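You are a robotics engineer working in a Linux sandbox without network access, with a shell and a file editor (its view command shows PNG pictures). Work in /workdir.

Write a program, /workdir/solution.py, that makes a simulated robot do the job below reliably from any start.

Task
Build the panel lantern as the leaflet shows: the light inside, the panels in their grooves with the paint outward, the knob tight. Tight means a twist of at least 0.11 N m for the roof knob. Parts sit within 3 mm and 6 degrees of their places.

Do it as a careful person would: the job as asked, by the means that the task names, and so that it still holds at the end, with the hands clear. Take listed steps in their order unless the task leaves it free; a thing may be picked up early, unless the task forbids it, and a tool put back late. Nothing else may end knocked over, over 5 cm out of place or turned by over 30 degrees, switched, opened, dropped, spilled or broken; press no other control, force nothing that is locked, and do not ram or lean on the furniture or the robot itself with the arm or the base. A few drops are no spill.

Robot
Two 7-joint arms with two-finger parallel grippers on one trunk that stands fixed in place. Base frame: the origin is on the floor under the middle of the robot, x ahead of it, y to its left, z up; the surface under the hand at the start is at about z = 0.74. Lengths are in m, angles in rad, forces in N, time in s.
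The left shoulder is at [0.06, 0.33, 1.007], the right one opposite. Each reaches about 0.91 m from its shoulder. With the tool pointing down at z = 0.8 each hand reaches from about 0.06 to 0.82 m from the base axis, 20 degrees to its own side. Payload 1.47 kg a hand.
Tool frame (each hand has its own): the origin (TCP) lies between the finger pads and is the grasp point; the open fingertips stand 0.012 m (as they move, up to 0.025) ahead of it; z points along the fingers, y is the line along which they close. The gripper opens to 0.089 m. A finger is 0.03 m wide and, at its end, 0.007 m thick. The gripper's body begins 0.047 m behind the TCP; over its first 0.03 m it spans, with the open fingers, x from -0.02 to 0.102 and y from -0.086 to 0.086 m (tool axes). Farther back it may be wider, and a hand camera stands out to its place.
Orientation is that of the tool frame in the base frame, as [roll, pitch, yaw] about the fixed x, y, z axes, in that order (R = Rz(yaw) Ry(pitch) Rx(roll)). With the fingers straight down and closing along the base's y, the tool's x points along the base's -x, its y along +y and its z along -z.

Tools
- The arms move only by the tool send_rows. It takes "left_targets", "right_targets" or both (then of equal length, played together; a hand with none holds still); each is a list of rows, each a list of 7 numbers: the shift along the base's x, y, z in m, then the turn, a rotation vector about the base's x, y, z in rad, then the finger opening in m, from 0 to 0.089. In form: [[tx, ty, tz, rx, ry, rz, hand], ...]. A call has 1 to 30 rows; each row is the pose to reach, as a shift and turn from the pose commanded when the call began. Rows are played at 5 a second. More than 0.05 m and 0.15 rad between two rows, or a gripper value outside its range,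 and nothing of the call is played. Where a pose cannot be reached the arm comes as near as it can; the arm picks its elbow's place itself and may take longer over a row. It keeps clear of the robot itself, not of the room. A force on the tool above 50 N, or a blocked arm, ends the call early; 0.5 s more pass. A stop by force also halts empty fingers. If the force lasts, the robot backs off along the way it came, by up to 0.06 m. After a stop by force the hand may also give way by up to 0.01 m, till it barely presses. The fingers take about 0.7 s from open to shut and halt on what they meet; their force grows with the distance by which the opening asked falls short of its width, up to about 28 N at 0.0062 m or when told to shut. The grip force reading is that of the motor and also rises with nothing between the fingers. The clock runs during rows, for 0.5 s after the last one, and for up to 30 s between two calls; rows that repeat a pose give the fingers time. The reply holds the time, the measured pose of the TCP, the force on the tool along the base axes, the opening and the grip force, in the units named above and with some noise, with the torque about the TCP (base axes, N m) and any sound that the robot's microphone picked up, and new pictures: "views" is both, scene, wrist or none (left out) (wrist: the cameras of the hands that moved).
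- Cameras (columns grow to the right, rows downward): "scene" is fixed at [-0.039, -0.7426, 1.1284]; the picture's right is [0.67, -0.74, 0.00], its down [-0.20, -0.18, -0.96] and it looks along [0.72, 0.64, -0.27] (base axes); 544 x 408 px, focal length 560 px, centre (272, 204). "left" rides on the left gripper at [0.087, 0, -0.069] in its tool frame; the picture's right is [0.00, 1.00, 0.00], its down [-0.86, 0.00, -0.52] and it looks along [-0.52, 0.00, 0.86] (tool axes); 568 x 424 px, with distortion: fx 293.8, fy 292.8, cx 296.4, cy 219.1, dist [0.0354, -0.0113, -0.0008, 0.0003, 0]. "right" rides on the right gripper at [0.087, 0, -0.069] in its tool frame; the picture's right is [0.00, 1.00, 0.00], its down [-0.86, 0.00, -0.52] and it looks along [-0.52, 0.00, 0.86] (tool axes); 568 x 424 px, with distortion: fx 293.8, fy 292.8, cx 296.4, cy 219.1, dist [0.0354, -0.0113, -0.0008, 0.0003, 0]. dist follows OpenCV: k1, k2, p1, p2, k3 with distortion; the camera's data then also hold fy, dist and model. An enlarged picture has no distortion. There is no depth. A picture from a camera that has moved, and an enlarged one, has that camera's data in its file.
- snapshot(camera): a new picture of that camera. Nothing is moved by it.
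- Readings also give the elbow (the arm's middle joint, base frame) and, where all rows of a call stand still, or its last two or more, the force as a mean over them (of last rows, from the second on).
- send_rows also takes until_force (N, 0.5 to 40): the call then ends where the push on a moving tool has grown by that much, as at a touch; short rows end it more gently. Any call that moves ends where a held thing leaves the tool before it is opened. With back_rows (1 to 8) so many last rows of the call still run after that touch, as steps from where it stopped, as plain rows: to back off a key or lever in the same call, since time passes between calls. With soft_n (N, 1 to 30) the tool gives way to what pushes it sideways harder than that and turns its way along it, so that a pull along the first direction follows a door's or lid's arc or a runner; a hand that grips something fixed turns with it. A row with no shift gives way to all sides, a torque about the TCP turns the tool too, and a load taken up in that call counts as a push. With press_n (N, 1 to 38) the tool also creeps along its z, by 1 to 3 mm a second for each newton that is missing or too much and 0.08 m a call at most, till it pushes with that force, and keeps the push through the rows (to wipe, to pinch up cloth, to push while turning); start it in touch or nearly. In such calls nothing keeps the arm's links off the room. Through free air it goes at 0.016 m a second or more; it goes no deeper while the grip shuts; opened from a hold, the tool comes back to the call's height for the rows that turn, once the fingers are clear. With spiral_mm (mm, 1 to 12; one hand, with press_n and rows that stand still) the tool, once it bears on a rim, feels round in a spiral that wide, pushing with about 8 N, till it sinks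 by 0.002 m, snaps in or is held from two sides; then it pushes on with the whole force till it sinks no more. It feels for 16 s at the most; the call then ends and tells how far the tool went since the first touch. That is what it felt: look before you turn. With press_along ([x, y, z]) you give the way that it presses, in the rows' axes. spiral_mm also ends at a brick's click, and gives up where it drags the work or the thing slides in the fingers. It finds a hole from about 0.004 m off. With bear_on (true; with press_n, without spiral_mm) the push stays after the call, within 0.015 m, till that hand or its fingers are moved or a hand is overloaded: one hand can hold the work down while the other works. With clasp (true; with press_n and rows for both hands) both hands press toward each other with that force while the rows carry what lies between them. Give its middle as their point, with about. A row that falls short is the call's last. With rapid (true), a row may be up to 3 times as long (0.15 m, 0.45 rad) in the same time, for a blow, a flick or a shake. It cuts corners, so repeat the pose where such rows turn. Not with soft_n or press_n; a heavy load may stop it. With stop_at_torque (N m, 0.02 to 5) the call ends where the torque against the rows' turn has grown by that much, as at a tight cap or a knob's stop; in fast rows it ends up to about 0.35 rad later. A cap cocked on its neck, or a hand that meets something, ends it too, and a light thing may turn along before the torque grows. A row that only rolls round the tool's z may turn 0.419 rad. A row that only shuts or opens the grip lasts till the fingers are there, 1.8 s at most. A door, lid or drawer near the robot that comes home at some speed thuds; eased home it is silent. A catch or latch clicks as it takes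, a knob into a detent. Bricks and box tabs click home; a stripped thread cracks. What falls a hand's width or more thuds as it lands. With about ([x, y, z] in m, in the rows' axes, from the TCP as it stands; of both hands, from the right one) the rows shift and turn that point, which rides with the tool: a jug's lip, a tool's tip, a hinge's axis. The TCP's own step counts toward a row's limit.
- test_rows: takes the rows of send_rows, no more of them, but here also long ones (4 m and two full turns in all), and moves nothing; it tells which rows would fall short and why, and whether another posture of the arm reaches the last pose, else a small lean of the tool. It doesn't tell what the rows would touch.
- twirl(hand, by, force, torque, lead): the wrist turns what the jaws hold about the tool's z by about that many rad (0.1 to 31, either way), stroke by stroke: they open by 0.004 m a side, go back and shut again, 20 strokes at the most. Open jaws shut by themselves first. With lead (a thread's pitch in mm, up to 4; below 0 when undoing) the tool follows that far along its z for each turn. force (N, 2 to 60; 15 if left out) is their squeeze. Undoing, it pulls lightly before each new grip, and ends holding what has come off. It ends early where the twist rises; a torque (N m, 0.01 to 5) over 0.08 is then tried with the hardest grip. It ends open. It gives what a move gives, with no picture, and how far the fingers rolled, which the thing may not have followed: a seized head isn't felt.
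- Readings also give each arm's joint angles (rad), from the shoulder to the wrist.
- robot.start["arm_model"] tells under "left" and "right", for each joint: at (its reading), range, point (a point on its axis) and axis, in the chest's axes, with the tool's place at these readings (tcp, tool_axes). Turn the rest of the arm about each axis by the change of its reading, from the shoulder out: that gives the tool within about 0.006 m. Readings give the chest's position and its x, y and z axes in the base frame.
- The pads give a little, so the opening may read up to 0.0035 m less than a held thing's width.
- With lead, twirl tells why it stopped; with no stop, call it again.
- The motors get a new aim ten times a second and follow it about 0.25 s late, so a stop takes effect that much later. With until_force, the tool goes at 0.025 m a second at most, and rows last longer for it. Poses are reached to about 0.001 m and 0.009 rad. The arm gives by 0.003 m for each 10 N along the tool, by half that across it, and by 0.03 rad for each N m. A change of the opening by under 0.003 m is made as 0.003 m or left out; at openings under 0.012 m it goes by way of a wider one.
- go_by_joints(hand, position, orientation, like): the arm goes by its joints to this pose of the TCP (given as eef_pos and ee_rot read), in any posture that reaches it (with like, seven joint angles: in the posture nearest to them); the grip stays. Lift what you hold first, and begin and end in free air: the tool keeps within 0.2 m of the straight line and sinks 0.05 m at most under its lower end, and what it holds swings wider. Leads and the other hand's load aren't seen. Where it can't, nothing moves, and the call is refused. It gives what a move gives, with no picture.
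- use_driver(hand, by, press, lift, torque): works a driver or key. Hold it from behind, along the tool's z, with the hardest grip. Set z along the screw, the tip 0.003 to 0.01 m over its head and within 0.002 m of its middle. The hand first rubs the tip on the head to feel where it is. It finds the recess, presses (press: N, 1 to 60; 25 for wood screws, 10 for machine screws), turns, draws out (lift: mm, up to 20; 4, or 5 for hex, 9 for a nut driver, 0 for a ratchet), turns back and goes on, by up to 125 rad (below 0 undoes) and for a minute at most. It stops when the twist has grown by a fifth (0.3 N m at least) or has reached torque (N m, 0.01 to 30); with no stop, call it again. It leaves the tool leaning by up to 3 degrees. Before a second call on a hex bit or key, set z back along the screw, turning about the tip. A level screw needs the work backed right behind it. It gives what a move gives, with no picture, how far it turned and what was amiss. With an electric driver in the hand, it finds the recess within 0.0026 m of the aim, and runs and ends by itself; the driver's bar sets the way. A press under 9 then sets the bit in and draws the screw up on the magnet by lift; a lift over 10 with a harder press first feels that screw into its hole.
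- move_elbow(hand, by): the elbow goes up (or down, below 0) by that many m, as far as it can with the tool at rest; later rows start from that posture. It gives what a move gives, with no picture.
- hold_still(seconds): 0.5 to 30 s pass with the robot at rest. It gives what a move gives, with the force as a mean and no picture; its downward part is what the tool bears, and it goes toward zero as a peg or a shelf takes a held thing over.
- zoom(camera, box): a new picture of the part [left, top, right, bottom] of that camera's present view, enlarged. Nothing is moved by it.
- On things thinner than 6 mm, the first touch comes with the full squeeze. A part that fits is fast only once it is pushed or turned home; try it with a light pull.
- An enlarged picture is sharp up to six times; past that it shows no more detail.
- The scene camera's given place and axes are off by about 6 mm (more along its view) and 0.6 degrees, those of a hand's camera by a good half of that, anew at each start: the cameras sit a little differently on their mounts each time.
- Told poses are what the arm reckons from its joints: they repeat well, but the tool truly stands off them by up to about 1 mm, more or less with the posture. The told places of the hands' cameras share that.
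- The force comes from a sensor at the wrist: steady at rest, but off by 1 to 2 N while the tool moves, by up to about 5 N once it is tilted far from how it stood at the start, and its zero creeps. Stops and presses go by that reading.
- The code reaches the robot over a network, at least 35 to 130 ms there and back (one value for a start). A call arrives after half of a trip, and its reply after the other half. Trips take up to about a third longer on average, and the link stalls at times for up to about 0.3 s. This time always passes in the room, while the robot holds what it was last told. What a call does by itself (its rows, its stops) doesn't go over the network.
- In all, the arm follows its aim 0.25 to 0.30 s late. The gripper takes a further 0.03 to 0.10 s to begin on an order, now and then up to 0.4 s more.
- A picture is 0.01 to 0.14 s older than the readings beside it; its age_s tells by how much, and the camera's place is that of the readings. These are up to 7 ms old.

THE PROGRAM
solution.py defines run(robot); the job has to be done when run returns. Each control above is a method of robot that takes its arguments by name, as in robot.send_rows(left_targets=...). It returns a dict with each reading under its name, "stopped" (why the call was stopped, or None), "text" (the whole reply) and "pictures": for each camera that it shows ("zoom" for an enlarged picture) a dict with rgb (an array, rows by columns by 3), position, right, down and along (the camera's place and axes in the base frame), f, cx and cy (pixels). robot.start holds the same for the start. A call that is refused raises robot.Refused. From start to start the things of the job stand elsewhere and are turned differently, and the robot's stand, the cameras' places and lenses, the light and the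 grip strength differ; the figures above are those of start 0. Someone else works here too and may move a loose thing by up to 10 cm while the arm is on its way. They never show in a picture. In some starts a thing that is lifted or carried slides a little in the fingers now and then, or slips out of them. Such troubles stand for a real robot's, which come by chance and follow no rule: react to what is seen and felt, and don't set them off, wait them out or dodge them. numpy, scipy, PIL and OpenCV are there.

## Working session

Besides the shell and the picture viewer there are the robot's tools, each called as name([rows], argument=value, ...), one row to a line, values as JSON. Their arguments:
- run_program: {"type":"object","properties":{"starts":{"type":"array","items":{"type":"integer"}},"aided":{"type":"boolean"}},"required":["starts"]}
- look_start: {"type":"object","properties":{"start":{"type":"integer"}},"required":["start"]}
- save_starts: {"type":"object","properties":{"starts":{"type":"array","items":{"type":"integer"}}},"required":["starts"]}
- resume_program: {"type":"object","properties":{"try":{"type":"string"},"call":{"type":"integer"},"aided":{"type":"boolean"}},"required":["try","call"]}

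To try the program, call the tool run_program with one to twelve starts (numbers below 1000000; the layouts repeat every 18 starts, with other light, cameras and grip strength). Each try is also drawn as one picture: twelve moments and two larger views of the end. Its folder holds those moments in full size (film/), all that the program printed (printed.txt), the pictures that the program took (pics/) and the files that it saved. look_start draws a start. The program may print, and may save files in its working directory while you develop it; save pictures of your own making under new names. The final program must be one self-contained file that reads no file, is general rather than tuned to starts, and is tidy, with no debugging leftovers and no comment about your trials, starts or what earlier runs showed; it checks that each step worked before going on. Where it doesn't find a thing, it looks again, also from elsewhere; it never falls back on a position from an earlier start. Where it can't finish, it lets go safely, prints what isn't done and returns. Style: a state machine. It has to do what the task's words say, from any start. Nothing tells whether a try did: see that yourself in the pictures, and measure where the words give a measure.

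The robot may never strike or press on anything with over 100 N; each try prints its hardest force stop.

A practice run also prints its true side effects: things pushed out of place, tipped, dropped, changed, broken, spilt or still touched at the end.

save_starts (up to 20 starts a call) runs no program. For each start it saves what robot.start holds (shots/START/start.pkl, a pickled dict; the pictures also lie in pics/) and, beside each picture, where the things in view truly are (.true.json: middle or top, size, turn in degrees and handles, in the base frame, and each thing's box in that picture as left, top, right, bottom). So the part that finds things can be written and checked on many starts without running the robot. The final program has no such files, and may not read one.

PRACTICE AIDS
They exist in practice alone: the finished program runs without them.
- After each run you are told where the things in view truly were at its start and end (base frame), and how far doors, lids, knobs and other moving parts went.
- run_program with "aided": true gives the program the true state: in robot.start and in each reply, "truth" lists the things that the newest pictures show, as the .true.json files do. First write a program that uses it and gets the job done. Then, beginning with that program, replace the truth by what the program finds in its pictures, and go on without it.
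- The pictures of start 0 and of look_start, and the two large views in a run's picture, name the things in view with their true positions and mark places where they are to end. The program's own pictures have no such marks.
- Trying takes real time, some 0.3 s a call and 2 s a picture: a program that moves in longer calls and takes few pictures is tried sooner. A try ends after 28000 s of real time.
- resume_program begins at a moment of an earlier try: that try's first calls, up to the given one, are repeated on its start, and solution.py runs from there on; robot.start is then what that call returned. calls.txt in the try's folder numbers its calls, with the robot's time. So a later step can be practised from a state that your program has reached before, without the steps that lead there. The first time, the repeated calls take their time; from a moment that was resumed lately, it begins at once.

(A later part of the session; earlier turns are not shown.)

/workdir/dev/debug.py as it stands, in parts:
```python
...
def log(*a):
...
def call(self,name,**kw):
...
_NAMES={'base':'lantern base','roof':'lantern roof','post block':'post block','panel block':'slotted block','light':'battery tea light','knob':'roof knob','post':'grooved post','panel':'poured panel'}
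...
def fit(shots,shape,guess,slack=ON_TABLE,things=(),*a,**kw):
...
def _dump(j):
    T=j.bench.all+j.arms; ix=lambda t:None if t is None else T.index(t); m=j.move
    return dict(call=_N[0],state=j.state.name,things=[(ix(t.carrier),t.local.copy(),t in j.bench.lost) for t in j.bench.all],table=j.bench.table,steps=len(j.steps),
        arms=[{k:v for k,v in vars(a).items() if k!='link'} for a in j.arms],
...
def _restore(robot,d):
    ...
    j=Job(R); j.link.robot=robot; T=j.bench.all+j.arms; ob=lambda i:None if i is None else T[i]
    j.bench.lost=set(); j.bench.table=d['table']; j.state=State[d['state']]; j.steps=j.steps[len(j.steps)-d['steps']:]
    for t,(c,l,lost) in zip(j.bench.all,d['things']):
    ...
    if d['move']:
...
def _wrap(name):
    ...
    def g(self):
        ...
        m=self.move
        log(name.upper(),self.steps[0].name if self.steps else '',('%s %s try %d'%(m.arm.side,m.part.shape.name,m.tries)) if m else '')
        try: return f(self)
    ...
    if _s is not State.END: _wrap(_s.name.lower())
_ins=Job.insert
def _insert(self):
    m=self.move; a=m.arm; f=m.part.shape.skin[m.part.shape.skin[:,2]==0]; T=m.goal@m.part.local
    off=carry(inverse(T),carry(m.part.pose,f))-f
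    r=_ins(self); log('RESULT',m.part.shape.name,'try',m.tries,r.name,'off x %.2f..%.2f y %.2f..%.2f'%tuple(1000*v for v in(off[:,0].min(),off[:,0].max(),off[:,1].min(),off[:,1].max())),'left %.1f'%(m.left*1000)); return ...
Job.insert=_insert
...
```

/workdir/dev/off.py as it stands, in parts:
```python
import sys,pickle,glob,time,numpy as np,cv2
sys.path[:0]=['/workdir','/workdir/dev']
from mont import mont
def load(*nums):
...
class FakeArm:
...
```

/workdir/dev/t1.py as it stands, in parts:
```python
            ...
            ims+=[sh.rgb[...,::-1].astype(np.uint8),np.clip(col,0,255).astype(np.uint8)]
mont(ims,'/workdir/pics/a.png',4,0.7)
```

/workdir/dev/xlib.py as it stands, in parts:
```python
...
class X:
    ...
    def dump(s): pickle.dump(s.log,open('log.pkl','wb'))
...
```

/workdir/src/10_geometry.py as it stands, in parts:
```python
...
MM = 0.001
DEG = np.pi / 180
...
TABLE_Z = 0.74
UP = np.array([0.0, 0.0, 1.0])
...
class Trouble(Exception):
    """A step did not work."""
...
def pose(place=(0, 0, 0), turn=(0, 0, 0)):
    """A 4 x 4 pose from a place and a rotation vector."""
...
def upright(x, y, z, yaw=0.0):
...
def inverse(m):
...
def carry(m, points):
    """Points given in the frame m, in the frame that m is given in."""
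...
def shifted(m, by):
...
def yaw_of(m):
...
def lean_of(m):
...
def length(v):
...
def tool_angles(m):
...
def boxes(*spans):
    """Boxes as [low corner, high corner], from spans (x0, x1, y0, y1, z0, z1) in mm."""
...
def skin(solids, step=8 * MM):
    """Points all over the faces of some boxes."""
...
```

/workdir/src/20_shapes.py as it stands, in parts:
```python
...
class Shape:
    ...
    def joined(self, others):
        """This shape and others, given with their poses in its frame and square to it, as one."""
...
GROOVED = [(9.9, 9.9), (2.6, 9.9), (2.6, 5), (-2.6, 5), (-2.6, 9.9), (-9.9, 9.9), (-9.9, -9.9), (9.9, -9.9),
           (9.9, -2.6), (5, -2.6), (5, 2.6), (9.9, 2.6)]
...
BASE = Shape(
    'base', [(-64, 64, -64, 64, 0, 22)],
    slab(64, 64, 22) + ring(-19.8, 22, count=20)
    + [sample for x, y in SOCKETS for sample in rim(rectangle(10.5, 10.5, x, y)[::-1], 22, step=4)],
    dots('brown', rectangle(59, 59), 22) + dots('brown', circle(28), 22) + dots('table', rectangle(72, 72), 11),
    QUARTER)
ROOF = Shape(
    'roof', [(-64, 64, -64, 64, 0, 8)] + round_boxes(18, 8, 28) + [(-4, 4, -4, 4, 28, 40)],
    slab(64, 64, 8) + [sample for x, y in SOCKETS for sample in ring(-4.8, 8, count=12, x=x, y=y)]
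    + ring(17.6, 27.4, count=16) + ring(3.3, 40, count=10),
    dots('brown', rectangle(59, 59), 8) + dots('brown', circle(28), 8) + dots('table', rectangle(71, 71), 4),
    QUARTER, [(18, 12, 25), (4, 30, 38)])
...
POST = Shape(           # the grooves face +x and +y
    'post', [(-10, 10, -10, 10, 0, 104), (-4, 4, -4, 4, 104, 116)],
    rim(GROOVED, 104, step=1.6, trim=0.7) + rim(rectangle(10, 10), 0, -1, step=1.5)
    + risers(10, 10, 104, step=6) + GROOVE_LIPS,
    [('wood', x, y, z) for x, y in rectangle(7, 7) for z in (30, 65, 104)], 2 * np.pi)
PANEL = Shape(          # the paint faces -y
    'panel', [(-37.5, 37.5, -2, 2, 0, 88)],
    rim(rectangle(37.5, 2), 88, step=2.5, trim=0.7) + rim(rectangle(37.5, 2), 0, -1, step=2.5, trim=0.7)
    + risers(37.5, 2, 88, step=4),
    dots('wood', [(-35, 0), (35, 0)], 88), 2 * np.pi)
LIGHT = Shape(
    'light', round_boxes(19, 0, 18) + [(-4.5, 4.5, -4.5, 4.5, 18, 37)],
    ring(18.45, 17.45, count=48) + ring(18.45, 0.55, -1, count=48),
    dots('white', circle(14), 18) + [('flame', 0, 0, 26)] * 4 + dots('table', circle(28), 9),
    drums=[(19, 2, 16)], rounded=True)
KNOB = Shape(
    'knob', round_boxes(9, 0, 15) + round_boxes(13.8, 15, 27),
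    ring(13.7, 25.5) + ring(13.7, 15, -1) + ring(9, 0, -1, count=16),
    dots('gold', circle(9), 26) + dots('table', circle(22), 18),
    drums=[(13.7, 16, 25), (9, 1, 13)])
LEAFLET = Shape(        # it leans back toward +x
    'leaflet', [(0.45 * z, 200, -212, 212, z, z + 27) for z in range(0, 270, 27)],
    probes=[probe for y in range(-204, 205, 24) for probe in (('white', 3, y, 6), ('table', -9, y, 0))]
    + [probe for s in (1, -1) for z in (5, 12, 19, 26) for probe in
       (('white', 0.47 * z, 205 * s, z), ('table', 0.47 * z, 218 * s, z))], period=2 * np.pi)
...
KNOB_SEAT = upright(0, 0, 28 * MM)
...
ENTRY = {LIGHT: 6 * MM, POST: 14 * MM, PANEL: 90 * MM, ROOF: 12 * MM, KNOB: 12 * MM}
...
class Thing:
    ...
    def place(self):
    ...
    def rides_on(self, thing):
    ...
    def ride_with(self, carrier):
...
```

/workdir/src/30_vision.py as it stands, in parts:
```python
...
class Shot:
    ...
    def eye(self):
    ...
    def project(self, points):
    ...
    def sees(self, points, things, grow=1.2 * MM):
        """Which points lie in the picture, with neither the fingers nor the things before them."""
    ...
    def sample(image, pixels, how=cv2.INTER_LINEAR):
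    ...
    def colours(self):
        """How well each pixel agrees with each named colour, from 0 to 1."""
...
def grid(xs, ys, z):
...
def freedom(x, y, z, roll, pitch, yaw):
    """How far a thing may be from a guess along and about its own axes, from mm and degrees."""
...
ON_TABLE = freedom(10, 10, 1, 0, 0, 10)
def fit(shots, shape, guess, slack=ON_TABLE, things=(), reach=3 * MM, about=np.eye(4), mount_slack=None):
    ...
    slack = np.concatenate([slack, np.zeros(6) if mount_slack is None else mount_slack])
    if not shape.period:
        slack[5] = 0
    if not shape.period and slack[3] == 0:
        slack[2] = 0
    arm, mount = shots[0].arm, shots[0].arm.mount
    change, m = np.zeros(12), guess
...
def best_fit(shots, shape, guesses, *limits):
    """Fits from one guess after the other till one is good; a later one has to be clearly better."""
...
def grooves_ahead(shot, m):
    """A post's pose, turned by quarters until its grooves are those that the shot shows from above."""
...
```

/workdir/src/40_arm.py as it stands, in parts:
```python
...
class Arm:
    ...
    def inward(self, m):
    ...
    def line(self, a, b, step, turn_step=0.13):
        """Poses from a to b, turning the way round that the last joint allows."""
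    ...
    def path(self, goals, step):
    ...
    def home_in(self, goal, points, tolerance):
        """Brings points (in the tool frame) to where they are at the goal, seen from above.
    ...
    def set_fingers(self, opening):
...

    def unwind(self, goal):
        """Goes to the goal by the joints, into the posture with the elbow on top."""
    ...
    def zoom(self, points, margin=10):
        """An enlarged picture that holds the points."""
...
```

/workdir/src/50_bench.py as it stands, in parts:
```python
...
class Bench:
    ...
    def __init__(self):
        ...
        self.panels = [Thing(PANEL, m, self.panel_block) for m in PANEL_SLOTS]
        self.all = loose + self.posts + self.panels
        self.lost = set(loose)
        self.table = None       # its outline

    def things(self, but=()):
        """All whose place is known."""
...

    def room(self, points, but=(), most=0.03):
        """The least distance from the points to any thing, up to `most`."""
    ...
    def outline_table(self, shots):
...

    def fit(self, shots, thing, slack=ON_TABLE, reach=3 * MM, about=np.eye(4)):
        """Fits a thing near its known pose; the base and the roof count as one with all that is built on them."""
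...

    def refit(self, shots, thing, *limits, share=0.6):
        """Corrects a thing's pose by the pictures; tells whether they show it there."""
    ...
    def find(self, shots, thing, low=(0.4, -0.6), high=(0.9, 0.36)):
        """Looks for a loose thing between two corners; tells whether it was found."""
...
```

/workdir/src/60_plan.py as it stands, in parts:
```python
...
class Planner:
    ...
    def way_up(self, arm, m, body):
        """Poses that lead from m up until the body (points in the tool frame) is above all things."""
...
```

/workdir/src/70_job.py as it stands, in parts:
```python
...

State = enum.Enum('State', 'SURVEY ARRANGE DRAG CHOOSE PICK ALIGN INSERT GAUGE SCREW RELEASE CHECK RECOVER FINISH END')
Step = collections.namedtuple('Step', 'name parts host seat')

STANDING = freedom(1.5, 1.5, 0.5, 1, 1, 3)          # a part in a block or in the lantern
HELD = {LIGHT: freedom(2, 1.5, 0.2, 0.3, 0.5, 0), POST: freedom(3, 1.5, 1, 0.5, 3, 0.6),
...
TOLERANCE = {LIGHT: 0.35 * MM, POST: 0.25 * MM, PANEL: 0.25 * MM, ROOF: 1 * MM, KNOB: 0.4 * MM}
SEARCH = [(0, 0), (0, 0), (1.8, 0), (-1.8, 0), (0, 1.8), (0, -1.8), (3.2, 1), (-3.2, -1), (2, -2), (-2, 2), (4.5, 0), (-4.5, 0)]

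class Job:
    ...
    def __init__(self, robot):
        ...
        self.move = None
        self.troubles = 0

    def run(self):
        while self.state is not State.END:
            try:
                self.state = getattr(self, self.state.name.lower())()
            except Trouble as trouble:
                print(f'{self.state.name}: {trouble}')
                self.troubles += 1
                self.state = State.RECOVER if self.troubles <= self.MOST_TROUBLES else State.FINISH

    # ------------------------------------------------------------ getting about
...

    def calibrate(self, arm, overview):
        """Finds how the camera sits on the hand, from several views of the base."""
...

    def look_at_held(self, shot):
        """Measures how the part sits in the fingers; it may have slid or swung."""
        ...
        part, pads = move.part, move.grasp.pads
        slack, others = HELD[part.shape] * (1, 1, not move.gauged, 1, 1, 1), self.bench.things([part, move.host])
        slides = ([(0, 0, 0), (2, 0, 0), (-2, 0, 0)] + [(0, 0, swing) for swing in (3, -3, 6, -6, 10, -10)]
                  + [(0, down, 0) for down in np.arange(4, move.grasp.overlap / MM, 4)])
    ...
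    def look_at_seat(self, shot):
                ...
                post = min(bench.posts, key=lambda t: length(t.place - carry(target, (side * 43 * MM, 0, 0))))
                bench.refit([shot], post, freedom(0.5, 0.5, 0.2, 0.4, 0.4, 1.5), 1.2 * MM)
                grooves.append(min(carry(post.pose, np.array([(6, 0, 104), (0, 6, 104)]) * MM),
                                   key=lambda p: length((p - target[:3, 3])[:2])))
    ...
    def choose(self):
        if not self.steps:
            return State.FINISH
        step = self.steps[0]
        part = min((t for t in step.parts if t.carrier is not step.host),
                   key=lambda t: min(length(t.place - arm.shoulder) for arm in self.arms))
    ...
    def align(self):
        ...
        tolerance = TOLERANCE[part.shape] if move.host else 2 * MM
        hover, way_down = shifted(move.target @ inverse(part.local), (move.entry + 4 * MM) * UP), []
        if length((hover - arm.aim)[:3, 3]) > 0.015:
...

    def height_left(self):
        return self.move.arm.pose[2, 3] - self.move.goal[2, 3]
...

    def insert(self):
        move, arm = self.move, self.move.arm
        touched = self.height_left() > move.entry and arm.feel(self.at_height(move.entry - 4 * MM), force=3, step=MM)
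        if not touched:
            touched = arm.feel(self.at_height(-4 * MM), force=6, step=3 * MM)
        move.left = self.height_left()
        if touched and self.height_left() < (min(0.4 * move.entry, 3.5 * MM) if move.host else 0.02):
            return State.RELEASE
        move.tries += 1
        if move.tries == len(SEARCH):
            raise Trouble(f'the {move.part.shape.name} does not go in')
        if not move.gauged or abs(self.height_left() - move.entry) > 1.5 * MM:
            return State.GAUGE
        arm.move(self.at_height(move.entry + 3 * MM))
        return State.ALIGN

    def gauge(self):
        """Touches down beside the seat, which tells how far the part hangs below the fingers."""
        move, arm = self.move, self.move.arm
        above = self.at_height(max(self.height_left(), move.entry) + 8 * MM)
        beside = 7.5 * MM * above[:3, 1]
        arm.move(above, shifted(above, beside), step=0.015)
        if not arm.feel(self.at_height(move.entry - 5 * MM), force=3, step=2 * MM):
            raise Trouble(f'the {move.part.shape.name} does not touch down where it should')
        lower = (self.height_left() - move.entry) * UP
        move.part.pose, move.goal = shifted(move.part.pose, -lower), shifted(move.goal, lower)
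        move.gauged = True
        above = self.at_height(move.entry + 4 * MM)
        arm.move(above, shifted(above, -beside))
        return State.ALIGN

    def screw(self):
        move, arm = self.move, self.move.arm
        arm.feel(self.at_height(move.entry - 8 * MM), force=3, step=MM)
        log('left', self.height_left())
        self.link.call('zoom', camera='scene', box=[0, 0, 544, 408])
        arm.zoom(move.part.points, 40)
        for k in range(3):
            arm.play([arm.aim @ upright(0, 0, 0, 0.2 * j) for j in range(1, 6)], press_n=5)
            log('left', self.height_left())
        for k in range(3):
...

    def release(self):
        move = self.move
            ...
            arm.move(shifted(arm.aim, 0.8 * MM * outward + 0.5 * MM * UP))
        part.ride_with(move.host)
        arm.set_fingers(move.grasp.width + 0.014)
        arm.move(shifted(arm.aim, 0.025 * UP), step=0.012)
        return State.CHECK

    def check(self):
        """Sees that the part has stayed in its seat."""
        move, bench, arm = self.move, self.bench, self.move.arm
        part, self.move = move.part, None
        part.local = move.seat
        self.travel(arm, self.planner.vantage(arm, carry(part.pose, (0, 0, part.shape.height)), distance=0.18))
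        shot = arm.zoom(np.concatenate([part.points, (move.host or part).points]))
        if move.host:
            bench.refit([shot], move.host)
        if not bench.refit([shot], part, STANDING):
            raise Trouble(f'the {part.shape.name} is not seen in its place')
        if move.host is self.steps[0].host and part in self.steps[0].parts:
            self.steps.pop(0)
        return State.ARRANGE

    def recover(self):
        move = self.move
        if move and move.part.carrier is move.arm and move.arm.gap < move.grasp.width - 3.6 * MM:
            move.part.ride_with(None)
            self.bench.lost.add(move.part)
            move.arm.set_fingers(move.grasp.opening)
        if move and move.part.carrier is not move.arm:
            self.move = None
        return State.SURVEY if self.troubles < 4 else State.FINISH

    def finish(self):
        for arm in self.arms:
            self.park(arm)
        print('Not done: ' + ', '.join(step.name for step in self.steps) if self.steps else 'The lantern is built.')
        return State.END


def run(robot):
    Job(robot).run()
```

```bash
cd /workdir; cat > dev/off2.py <<'E'
from off import *
import json
def states(run): return [pickle.loads(s) for s in pickle.load(open(glob.glob(f'/workdir/runs/{run}*/states.pkl')[0],'rb'))]
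def world(g,d):
    b=g['Bench'](); arms=[]
    for v in d['arms']:
        a=FakeArm(v['aim']); vars(a).update(v); arms.append(a)
    T=b.all+arms; b.lost=set(); b.table=d['table']
    for t,(c,l,lost) in zip(b.all,d['things']):
        t.carrier,t.local=(None if c is None else T[c]),l
        if lost: b.lost.add(t)
    return b,arms
def shot(g,run,n,arm,gap=None):
    f=[x for x in glob.glob(f'/workdir/runs/{run}*/pics/{n:03d}_*.png')][0]
    p=json.load(open(f[:-3]+'json')); p['rgb']=cv2.imread(f)[...,::-1].copy()
    arm.pose=g['camera_pose'](p)@g['inverse'](arm.camera); arm.gap=arm.opening if gap is None else gap
    return g['Shot'](p,arm)
E
cat > /tmp/h.py <<'E'
import sys; sys.path.insert(0,'/workdir/dev')
from off2 import *
g=load(); S=states('016_start3'); import re
out=[]
for d in S:
    if d['state']=='PICK' and d['move']['part']>=11:
        b,arms=world(g,d); part=b.all[d['move']['part']]
        s=shot(g,'016_start3',d['call'],arms[0])
        side=np.sign(g['carry'](g['inverse'](part.pose),s.eye[:3,3])[1])
        X,Z=np.meshgrid(np.arange(-40,40,.2),np.arange(90,-2,-.2))
        P=np.dstack([X,np.full_like(X,2*side),Z])*1e-3
        im=s.sample(s.rgb,s.project(g['carry'](part.pose,P)),cv2.INTER_CUBIC)[...,::-1].clip(0,255).astype('uint8').copy()
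        for z in range(0,91,10): cv2.line(im,(0,(90-z)*5),(8,(90-z)*5),(0,0,255)); cv2.putText(im,str(z),(10,(90-z)*5+4),0,.35,(0,0,255))
        for x in range(-30,31,10): cv2.line(im,((x+40)*5,0),((x+40)*5,8),(0,0,255))
        out.append(im)
cv2.imwrite('/workdir/pics/a.png',np.hstack(out[:3]))
E
python3 /tmp/h.py; python3 - <<'E'
import re
t=open('/workdir/runs/002_start0/printed.txt').read()
for m in list(re.finditer(r"'text': '(.*?)'",t))[:2]: print(m[1].split('\\n')[-3:])
print(re.findall(r"'chest axes': \[\[.*?\]\], (.*?)\}",t)[:2])
E
```

```text
['right_elbow: [0.1119, -0.461, 1.269]', 'chest position: [0.0001, -0.0001, 1.0071]', 'chest axes: [[1.0, -0.0002, 0.0], [0.0002, 1.0, 0.0], [0.0, 0.0, 1.0]]']
["'truth': [{'name': 'lantern base', 'centre': [0.704, -0.036, 0.751], 'size': [0.128, 0.128, 0.022], 'yaw': 178.0, 'tilt': 0, 'foot_top_z': [0.74, 0.762]"]Traceback (most recent call last):
  File "/tmp/h.py", line 8, in <module>
    s=shot(g,'016_start3',d['call'],arms[0])
  File "/workdir/dev/off2.py", line 14, in shot
    f=[x for x in glob.glob(f'/workdir/runs/{run}*/pics/{n:03d}_*.png')][0]
      ~~~~~~~~~~~~~~~~~~~~~~~~~~~~~~~~~~~~~~~~~~~~~~~~~~~~~~~~~~~~~~~~~~^^^
IndexError: list index out of range
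```

View /workdir/pics/a.png

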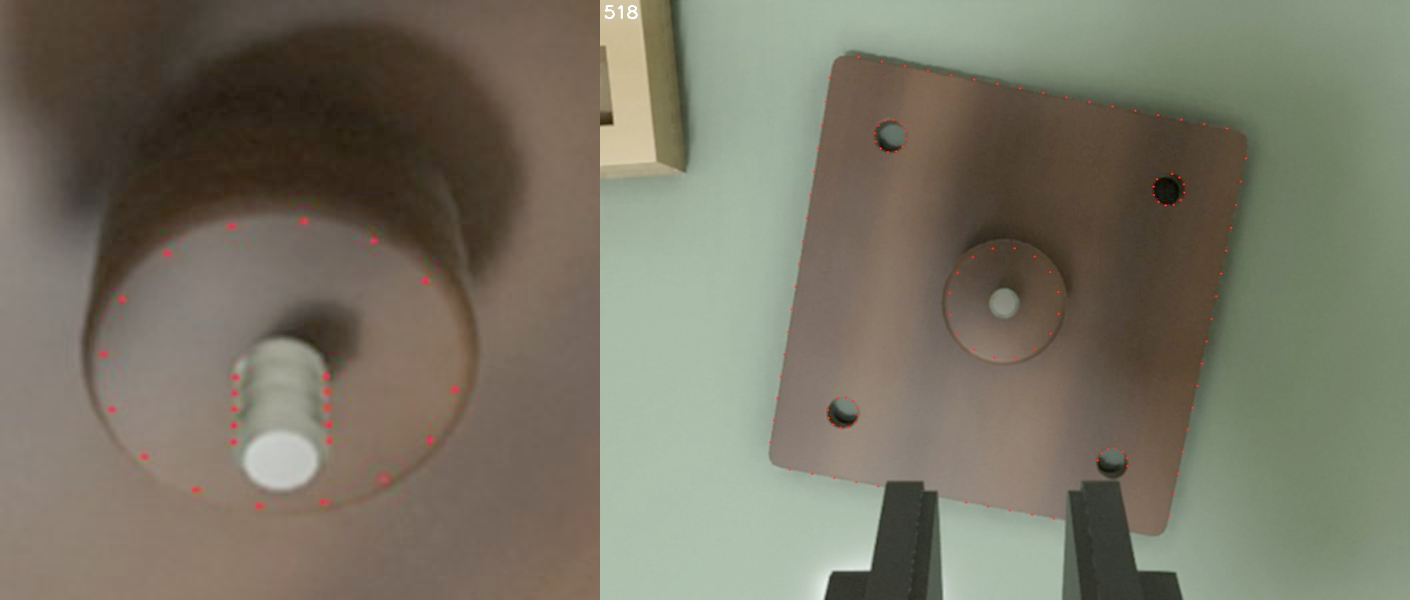

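```bash
cd /workdir; grep -E "zoom|snap" runs/016_start3/calls.txt | awk '$1>160{printf "%s ",$1}'; echo; ls runs/016_start3/pics | grep png | cut -c1-3 | tr '\n' ' '; echo; cat runs/016_start3/pics/197_zoom.json | head -c 600; ls runs/020_start3/pics runs/018_start3/pics | tr '\n' ' '
```

```text
165 168 169 173 178 180 186 189 190 193 198 200 206 208 228 230 232 238 251 255 256 259 264 266 272 279 292 298 312 316 327 331 335 348 366 368 369 372 378 380 383 388 390 393 397 405 411 414 417 420 431 434 444 451 454 456 458 461 463 469 471 473 476 478 492 502 515 518 521 525 527 529 531 533 535 
197 200 201 206 211 214 221 224 225 228 234 236 242 244 266 268 270 276 291 295 296 299 305 307 313 320 334 341 355 359 371 375 380 393 412 414 415 418 425 427 430 435 437 440 445 453 459 462 465 468 480 483 493 500 504 506 508 511 513 519 521 523 527 529 543 553 567 570 573 577 580 582 584 586 588 
{"position": [0.6096, -0.0725, 1.0426], "right": [0.4215, -0.9068, -0.0004], "down": [-0.9067, -0.4214, 0.015], "along": [-0.0137, -0.006, -0.9999], "f": 610.8, "cx": 407.2, "cy": 188.9, "age_s": 0.025}runs/018_start3/pics: 569_zoom.json 569_zoom.png 572_zoom.json 572_zoom.png 575_zoom.json 575_zoom.png 580_zoom.json 580_zoom.png 582_zoom.json 582_zoom.png 588_zoom.json 588_zoom.png 593_zoom.json 593_zoom.png 596_zoom.json 596_zoom.png 601_zoom.json 601_zoom.png 603_zoom.json 603_zoom.png 605_zoom.json 605_zoom.png 606_zoom.json 606_zoom.png 612_zoom.json 612_zoom.png 615_zoom.json 615_zoom.png 618_zoom.json 618_zoom.png  runs/020_start3/pics: 605_zoom.json 605_zoom.png 612_zoom.json 612_zoom.png 614_zoom.json 614_zoom.png 617_zoom.json 617_zoom.png 619_zoom.json 619_zoom.png 
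```

```bash
cd /workdir; python3 - <<'E'
import sys; sys.path.insert(0,'dev'); from ed import *
sub('dev/off2.py',"    f=[x for x in glob.glob(f'/workdir/runs/{run}*/pics/{n:03d}_*.png')][0]\n","""    R=glob.glob(f'/workdir/runs/{run}*')[0]
    calls=[int(l.split()[0]) for l in open(R+'/calls.txt') if l.split()[-1] in('zoom','snapshot')]
    files=sorted(glob.glob(R+'/pics/*.png'),key=lambda f:int(f.split('/')[-1].split('_')[0]))
    f=files[calls.index(n)-len(calls)]
""")
E
python3 /tmp/h.py
```

```text
(no output)
```

View /workdir/pics/a.png

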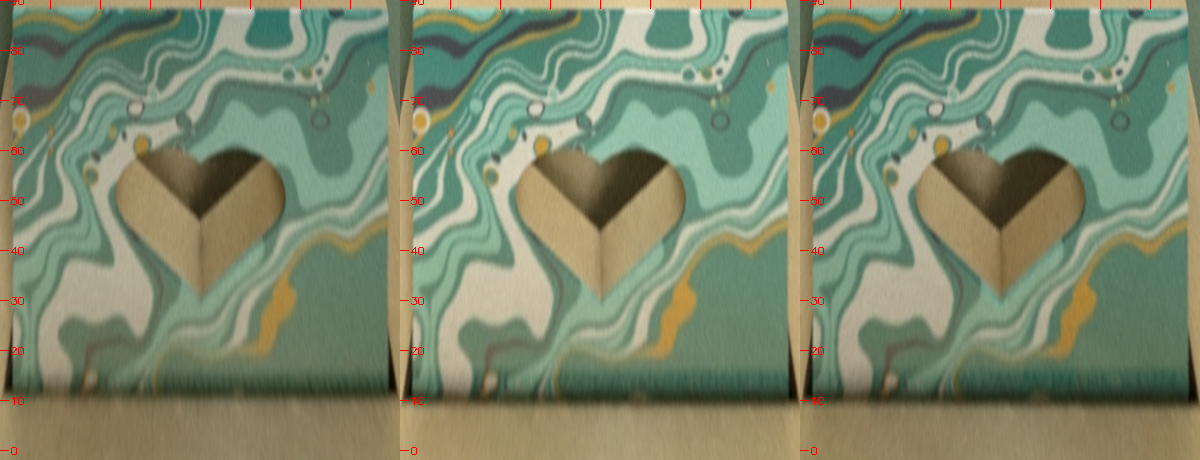

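```bash
cd /workdir; cp -r src /tmp/src_bak1; cat > /tmp/e.py <<'E'
import sys; sys.path.insert(0,'dev'); from ed import *
# ---- bench
cut(B,"    def fit(self","    def refit(self",'''    def fit(self, shots, thing, slack=ON_TABLE, reach=3 * MM):
        """Fits a thing near its known pose; the base and the roof count as one with all that is built on them."""
        riders = [t for t in self.all if t.rides_on(thing) and thing.shape in (BASE, ROOF)]
        shape = thing.shape.joined([(t.shape, inverse(thing.pose) @ t.pose) for t in riders]) if riders else thing.shape
        leans = (0, 1.4, -1.4, 2.8, -2.8, 4.2, -4.2) if shape is PANEL else [0]      # its edges lie close together
        guesses = [thing.pose @ pose(turn=(lean * DEG, 0, 0)) for lean in leans]
        level = inverse(shifted(thing.pose, -thing.place))
        return best_fit(shots, shape, guesses, slack, self.things(riders + [thing]), reach, level)

''')
sub(B,"""    def room(self, points""","""    def lose(self, part):
        part.ride_with(None)
        self.lost.add(part)

    def room(self, points""")
sub(B,"        self.all = loose + self.posts + self.panels\n","        self.all = loose + self.posts + self.panels\n        self.parts = [self.light, self.roof, self.knob] + self.posts + self.panels\n")
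cut(V,"    if not shape.period:\n        slack[5] = 0","    arm, mount =","""    if not shape.period and lean_of(guess) < 0.1:
        slack[5] = 0
        slack[2] *= slack[3] > 0
""")
# ---- job
cut(J,"State = enum","STANDING =",'''State = enum.Enum('State', 'SURVEY HUNT ARRANGE DRAG CHOOSE PICK ALIGN INSERT GAUGE SCREW RELEASE CHECK RECOVER FINISH END')


class Step(collections.namedtuple('Step', 'name parts host seat')):
    def is_done(self):
        return any(t.carrier is self.host and length((t.local - self.seat)[:3, 3]) < 0.02 for t in self.parts)


OVERVIEWS = [(0, 0), (0.07, 0.06), (-0.05, 0.14)]      # ahead, aside
TWIST = 0.15                                        # N m, for the knob
''')
sub(J,"        self.troubles = 0\n","""        self.troubles = 0
        self.retries = 0            # troubles since the last part went in
        self.surveys = 0            # in a row
        self.shots = []             # of the last survey

    def open_steps(self):
        return [step for step in self.steps if not step.is_done()]
""")
sub(J,"                self.troubles += 1\n","                self.troubles += 1\n                self.retries += 1\n")
cut(J,"    def calibrate(self","    def look_at_held",'''    def calibrate(self, arm):
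        """Finds how the camera sits on the hand, from several views of the base."""
        bench, base, shots = self.bench, self.bench.base, []
        self.take_turn(arm)
        for turn, tilt, distance in ((0, 30, 0.24), (50, 35, 0.22), (90, 5, 0.24), (-45, 30, 0.32), (-90, 10, 0.24)):
            self.travel(arm, self.planner.vantage(arm, base.place, turn * DEG, tilt * DEG, distance))
            shots.append(arm.zoom(base.points, 20))
            result = fit(shots, BASE, upright(*base.place[:2], TABLE_Z, yaw_of(base.pose)), freedom(10, 10, 0, 0, 0, 10),
                         bench.things([base]), 8 * MM, mount_slack=freedom(3, 3, 4, 0.6, 0.6, 0.6))
            if result.share < 0.65:
                arm.mount = np.eye(4)
                raise Trouble(f'the {arm.side} camera does not show the base where it should be')
            base.pose = result.pose
        arm.calibrated = True

    def survey(self):
        """Sees that each loose thing is where it was, and looks for those that are not."""
        bench = self.bench
        self.shots = shots = self.overview(*OVERVIEWS[self.surveys % len(OVERVIEWS)])
        self.surveys += 1
        for arm in self.arms[::-1]:
            if not arm.calibrated:
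                if not any(bench.find([shot], bench.base) for shot in sorted(shots, key=lambda shot: shot.arm is not arm)):
                    raise Trouble('the base is not seen')
                self.calibrate(arm)
        if bench.table is None:
            bench.outline_table(shots)
        loose = [t for t in bench.all if t.carrier is None]
        for thing in loose:
            if thing not in bench.lost and thing.shape not in (LEAFLET, POST, PANEL):
                fits = [result for result in (bench.fit([shot], thing) for shot in shots) if result.count >= 20]
                if fits and max(result.share for result in fits) < 0.65:
                    bench.lost.add(thing)
        for thing in loose:
            if thing in bench.lost and thing.shape not in (POST, PANEL):
                bench.find(shots, thing)
        if not any(post.carrier is bench.post_block for post in bench.posts):
            bench.lost.discard(bench.post_block)
        if bench.lost - set(bench.parts):
            raise Trouble('not found: ' + ', '.join(t.shape.name for t in bench.lost))
        return State.HUNT

    def hunt(self):
        if self.bench.lost:
            raise Trouble('not found: ' + ', '.join(t.shape.name for t in self.bench.lost))
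        self.surveys = 0
        return State.ALIGN if self.move else State.ARRANGE

    def study(self, part):
        """Looks at a part from near by: where it is, and how its grooves or its paint face."""
        bench, arm = self.bench, self.nearest_arm(part)
        middle = carry(part.pose, (0, 0, 0.6 * part.shape.height))
        if part.shape is PANEL:
            middle += 0.07 * part.pose[:3, 1] * np.sign(part.pose[:3, 1] @ arm.inward(part.pose))
        self.travel(arm, self.planner.vantage(arm, middle, (0, 25, -25)[self.retries % 3] * DEG))
        if part.carrier and not bench.refit([arm.zoom(part.carrier.points, 20)], part.carrier, ON_TABLE, 5 * MM):
            raise Trouble(f'the {part.carrier.shape.name} is not where it was')
        shot = arm.zoom(part.points, 15)
        if not bench.refit([shot], part, *((STANDING, 2.5 * MM) if part.carrier else (ON_TABLE, 5 * MM))):
            bench.lose(part)
            raise Trouble(f'the {part.shape.name} is not where it was')
        if part.shape is POST:
            part.pose = grooves_ahead(shot, part.pose)
        if part.shape is PANEL:
            face = carry(part.pose, grid(np.arange(-30, 31, 3) * MM, [0.0], 0.0) + np.arange(60, 85, 3)[:, None] * MM * UP)
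            painted = shot.sample(shot.colours['wood'], shot.project(face)).mean() < 0.5
            if painted != (carry(inverse(part.pose), shot.eye[:3, 3])[1] < 0):
                part.pose = part.pose @ upright(0, 0, 0, np.pi)

''')
sub(J,"""        slack, others = HELD[part.shape] * (1, 1, not move.gauged, 1, 1, 1), self.bench.things([part, move.host])
        slides = ([(0, 0, 0), (2, 0, 0), (-2, 0, 0)] +""","""        slack = HELD[part.shape] * ((1, 1, 0, 1, 0.25, 1) if move.gauged else 1)
        others = self.bench.things([part, move.host])
        slides = ([(aside, 0, 0) for aside in (0, 2, -2)] +""")
sub(J,"""                bench.refit([shot], post, freedom(0.5, 0.5, 0.2, 0.4, 0.4, 1.5), 1.2 * MM)
""","""                top = carry(post.pose, np.array([(*corner, 104) for corner in GROOVED]) * MM)
                if shot.sees(top, bench.things([post])).mean() > 0.25:
                    bench.refit([shot], post, freedom(0.5, 0.5, 0.2, 0.4, 0.4, 1.5), 1.2 * MM)
""")
sub(J,"""        if not self.steps:
            return State.FINISH
        step = self.steps[0]
""","""        if not self.open_steps():
            return State.FINISH
        step = self.open_steps()[0]
""")
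cut(J,"        hover, way_down = shifted(","    def height_left",'''        hover = shifted(move.target @ inverse(part.local), (move.entry + 4 * MM) * UP)
        if length((hover - arm.aim)[:2, 3]) > 0.015 or arm.aim[2, 3] > hover[2, 3] + 0.04:
            arm.parked = False
            arm.move(*self.planner.route(arm, hover, self.body(arm))[0])
        for _ in range(5):
            around = carry(move.target, skin(boxes((-54, 54, -40, 40, 0, 0))) + move.entry * UP)
            shot = arm.zoom(np.concatenate([part.points, around]))
            self.look_at_held(shot)
            move.goal = self.look_at_seat(shot) @ inverse(part.local)
            search = tolerance * np.array([*SEARCH[move.tries], 0]) @ upright(0, 0, 0, tool_angles(move.goal)[0])[:3, :3].T
            hover = shifted(move.goal, (move.entry + 3 * MM) * UP + search)
            off = carry(hover @ part.local, foot) - carry(part.pose, foot)
            inside = off[:, 2].min() > 6 * MM and np.abs(off[:, :2]).max() < 2 * MM
            if inside or np.abs(off[:, :2]).max() < 1.4 * tolerance and np.abs(off[:, 2]).max() < 2 * MM:
                break
            if off[:, 2].min() < -8 * MM:
                way = [m for m in self.planner.way_up(arm, hover, self.body(arm))[::-1] if m[2, 3] < arm.aim[2, 3]]
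                if arm.feel(*way, shifted(hover, 2 * MM * UP), force=4):
                    return State.GAUGE
            else:
                arm.home_in(hover, carry(part.local, foot), tolerance)
        return State.INSERT

''')
cut(J,"    def insert(self):","    def release(self):",'''    def insert(self):
        """Lowers the part till it touches, and tells by the height whether it is in."""
        move, arm = self.move, self.move.arm
        home = HOME[move.part.shape] if move.host else 0.02
        touched = self.height_left() > move.entry and arm.feel(self.at_height(move.entry - 4 * MM), force=3, step=MM)
        for force in (4, 7):
            if not touched or home <= self.height_left() < move.entry - 3 * MM:
                touched = arm.feel(self.at_height(-5 * MM), force=force, step=3 * MM)
        if touched and self.height_left() < home:
            return State.SCREW if move.host is self.bench.roof else State.RELEASE
        move.tries += 1
        if move.tries == len(SEARCH):
            raise Trouble(f'the {move.part.shape.name} does not go in')
        if not move.gauged or abs(self.height_left() - move.entry) > 1.5 * MM:
            return State.GAUGE
        arm.move(self.at_height(move.entry + 0.028), step=0.015)
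        return State.ALIGN

    def gauge(self):
        """Touches down beside the seat, which tells how far the part hangs down; a panel with either end."""
        move, arm, part = self.move, self.move.arm, self.move.part
        above = self.at_height(max(self.height_left(), move.entry) + 8 * MM)
        arm.move(above, step=0.015)
        ends = (9, -9) if move.entry == ENTRY[PANEL] else [0]
        lows = []
        for end in ends:
            beside = shifted(above, 7.5 * MM * above[:3, 1] + end * MM * part.pose[:3, 0])
            arm.move(beside, step=0.015)
            if not arm.feel(self.at_height(move.entry - 5 * MM), force=3, step=2 * MM):
                raise Trouble(f'the {part.shape.name} does not touch down where it should')
            lows.append(self.height_left() - move.entry)
            arm.move(beside)
        swing = (lows[0] - lows[-1]) / (61 * MM)        # from the lower corner to the edge of the other post
        lower = (max(lows) - 37.5 * MM * abs(swing)) * UP
        part.pose = shifted(part.pose @ move.grasp.pads @ pose(turn=swing * move.grasp.pads[1, :3])
                            @ inverse(move.grasp.pads), -lower)
        move.gauged = True
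        arm.move(shifted(above, 0.02 * UP))
        return State.ALIGN

    def screw(self):
        """Runs the knob down lightly, so that the lantern does not turn along, and then draws it tight."""
        move, bench, arm = self.move, self.bench, self.move.arm
        tight = False
        for _ in range(7):
            tight = arm.twirl(31, 0.07) and arm.twirl(1, TWIST)
            if tight:
                break
        move.part.carrier, move.part.local, self.move = bench.roof, KNOB_SEAT, None
        shot = arm.zoom(bench.roof.points)
        seen = bench.refit([shot], bench.roof) and bench.refit([shot], bench.knob, freedom(0.3, 0.3, 4, 0.1, 0.1, 0), 5 * MM)
        if not (tight and seen and length((bench.knob.local - KNOB_SEAT)[:3, 3]) < 2.5 * MM):
            self.troubles = 99
            raise Trouble('the knob is not tight in its place')
        return State.CHOOSE

''')
cut(J,"        part.ride_with(move.host)\n","    def finish(self):",'''        part.ride_with(move.host)
        arm.set_fingers(move.grasp.width + 0.014)
        arm.move(shifted(arm.aim, 0.025 * UP), step=0.012)
        part.local = move.seat
        if move.host is self.bench.base:
            return State.CHECK
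        self.move = None
        return State.ARRANGE

    def check(self):
        """Sees that the new part, and all that is still open to view, sits in its seat."""
        bench, base, arm = self.bench, self.bench.base, self.move.arm
        self.move = None
        unseen = [bench.roof] if bench.roof.carrier is base else [t for t in bench.parts if t.carrier is base]
        for turn, tilt in ((0, 30), (50, 15), (-50, 15)):
            self.travel(arm, self.planner.vantage(arm, base.place + 0.1 * UP, turn * DEG, tilt * DEG, 0.18))
            shot = arm.zoom(np.concatenate([t.points for t in unseen + [base]]))
            if not bench.refit([shot], base):
                raise Trouble('the base is not where it was')
            unseen = [t for t in unseen if not bench.refit([shot], t, STANDING, 2 * MM)]
            if not unseen:
                self.retries = 0
                return State.CHOOSE
        for part in unseen:
            bench.lose(part)
        raise Trouble('not seen in its place: ' + ', '.join(t.shape.name for t in unseen))

    def recover(self):
        move = self.move
        if move and move.part.carrier is move.arm and move.arm.gap < move.grasp.width - 3.6 * MM:
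            self.bench.lose(move.part)
            move.arm.set_fingers(move.grasp.opening)
        if move and move.part.carrier is not move.arm:
            self.move = None
        elif move:
            move.tries, move.gauged = 0, False
        return State.SURVEY if self.retries < 4 else State.FINISH

''')
sub(J,"""        print('Not done: ' + ', '.join(step.name for step in self.steps) if self.steps else 'The lantern is built.')""",
"""        left = ', '.join(step.name for step in self.open_steps())
        print(f'Not done: {left}.' if left else 'The lantern is built.')""")
sub(J,"SEARCH = [","""HOME = {LIGHT: 2.4 * MM, POST: 5 * MM, PANEL: 8 * MM, ROOF: 4 * MM, KNOB: 9.5 * MM}      # a touch lower down means "in"
SEARCH = [""")
sub(A,"    def unwind(self, goal):",'''    def twirl(self, by, torque):
        """Turns what the jaws hold along an M8 thread; tells whether the twist rose to the torque."""
        stopped = self.link.call('twirl', hand=self.side, by=by, lead=1.25, torque=torque)['stopped']
        self.aim, self.opening = self.pose, self.gap
        return stopped is not None and 'twist' in stopped

    def unwind(self, goal):''')
# ---- debug
sub(D,"table=j.bench.table,steps=len(j.steps),","table=j.bench.table,")
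sub(D,"; j.steps=j.steps[len(j.steps)-d['steps']:]","")
sub(D,"self.steps[0].name if self.steps else ''","''.join(s.name for s in self.open_steps()[:1])")
sub(D,"    r=_ins(self); log(","    _LEFT[0]=None; r=_ins(self); log(")
sub(D,"'left %.1f'%(m.left*1000))","'left %.1f'%(_LEFT[0]*1000))")
sub(D,"_ins=Job.insert\n","""_LEFT=[None]; _feel=Arm.feel
def feel(self,*a,**k):
    r=_feel(self,*a,**k); m=_J[0].move
    if m and m.goal is not None: _LEFT[0]=_J[0].height_left()
    return r
Arm.feel=feel
_ins=Job.insert
""")
E
python3 /tmp/e.py; cat > dev/x4.py <<'E'
def _pack(s):
    return dict(side=s.arm.side,tool=s.tool,gap=s.gap,told=s.told,focal=s.focal,centre=s.centre,rgb=cv2.imencode('.png',s.rgb.astype(np.uint8))[1])
def _hunt(self):
    b=self.bench
    if not b.lost:
        self.surveys=0; return State.ALIGN if self.move else State.ARRANGE
    part=next(iter(b.lost)); T=[t for t in (_TRUTH[0] or []) if t['name']==_NAMES[part.shape.name]]
    known=[carry(t.pose,(0,0,t.shape.height/2)) for t in b.things() if t.shape is part.shape]
    T=[t for t in T if all(length(t['centre']-k)>0.008 for k in known)]
    log('lost',part.shape.name,T); print('lost',part.shape.name,[(t['centre'],t['yaw'],t['tilt']) for t in T])
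    c=np.array(T[0]['centre']) if T else np.array([*part.place[:2],0.77])
    part.pose=pose(c); arm=self.nearest_arm(part); shots=[]; c=c+np.random.uniform(-.015,.015,3)
    for turn,tilt in ((0,50),(70,5),(0,5),(-70,5)):
        self.travel(arm,self.planner.vantage(arm,c,turn*DEG,tilt*DEG,0.24))
        shots.append(arm.zoom(c+skin(boxes((-90,90,-90,90,-20,50)),0.05)))
    pickle.dump(dict(state=_dump(self),part=b.all.index(part),truth=T,far=[_pack(s) for s in self.shots],near=[_pack(s) for s in shots]),open('hunt%d.pkl'%_N[0],'wb'))
    return State.END
Job.hunt=_hunt; _wrap('hunt')
E
python3 build.py dev +dev/x4.py
```

```text
(no output)
```

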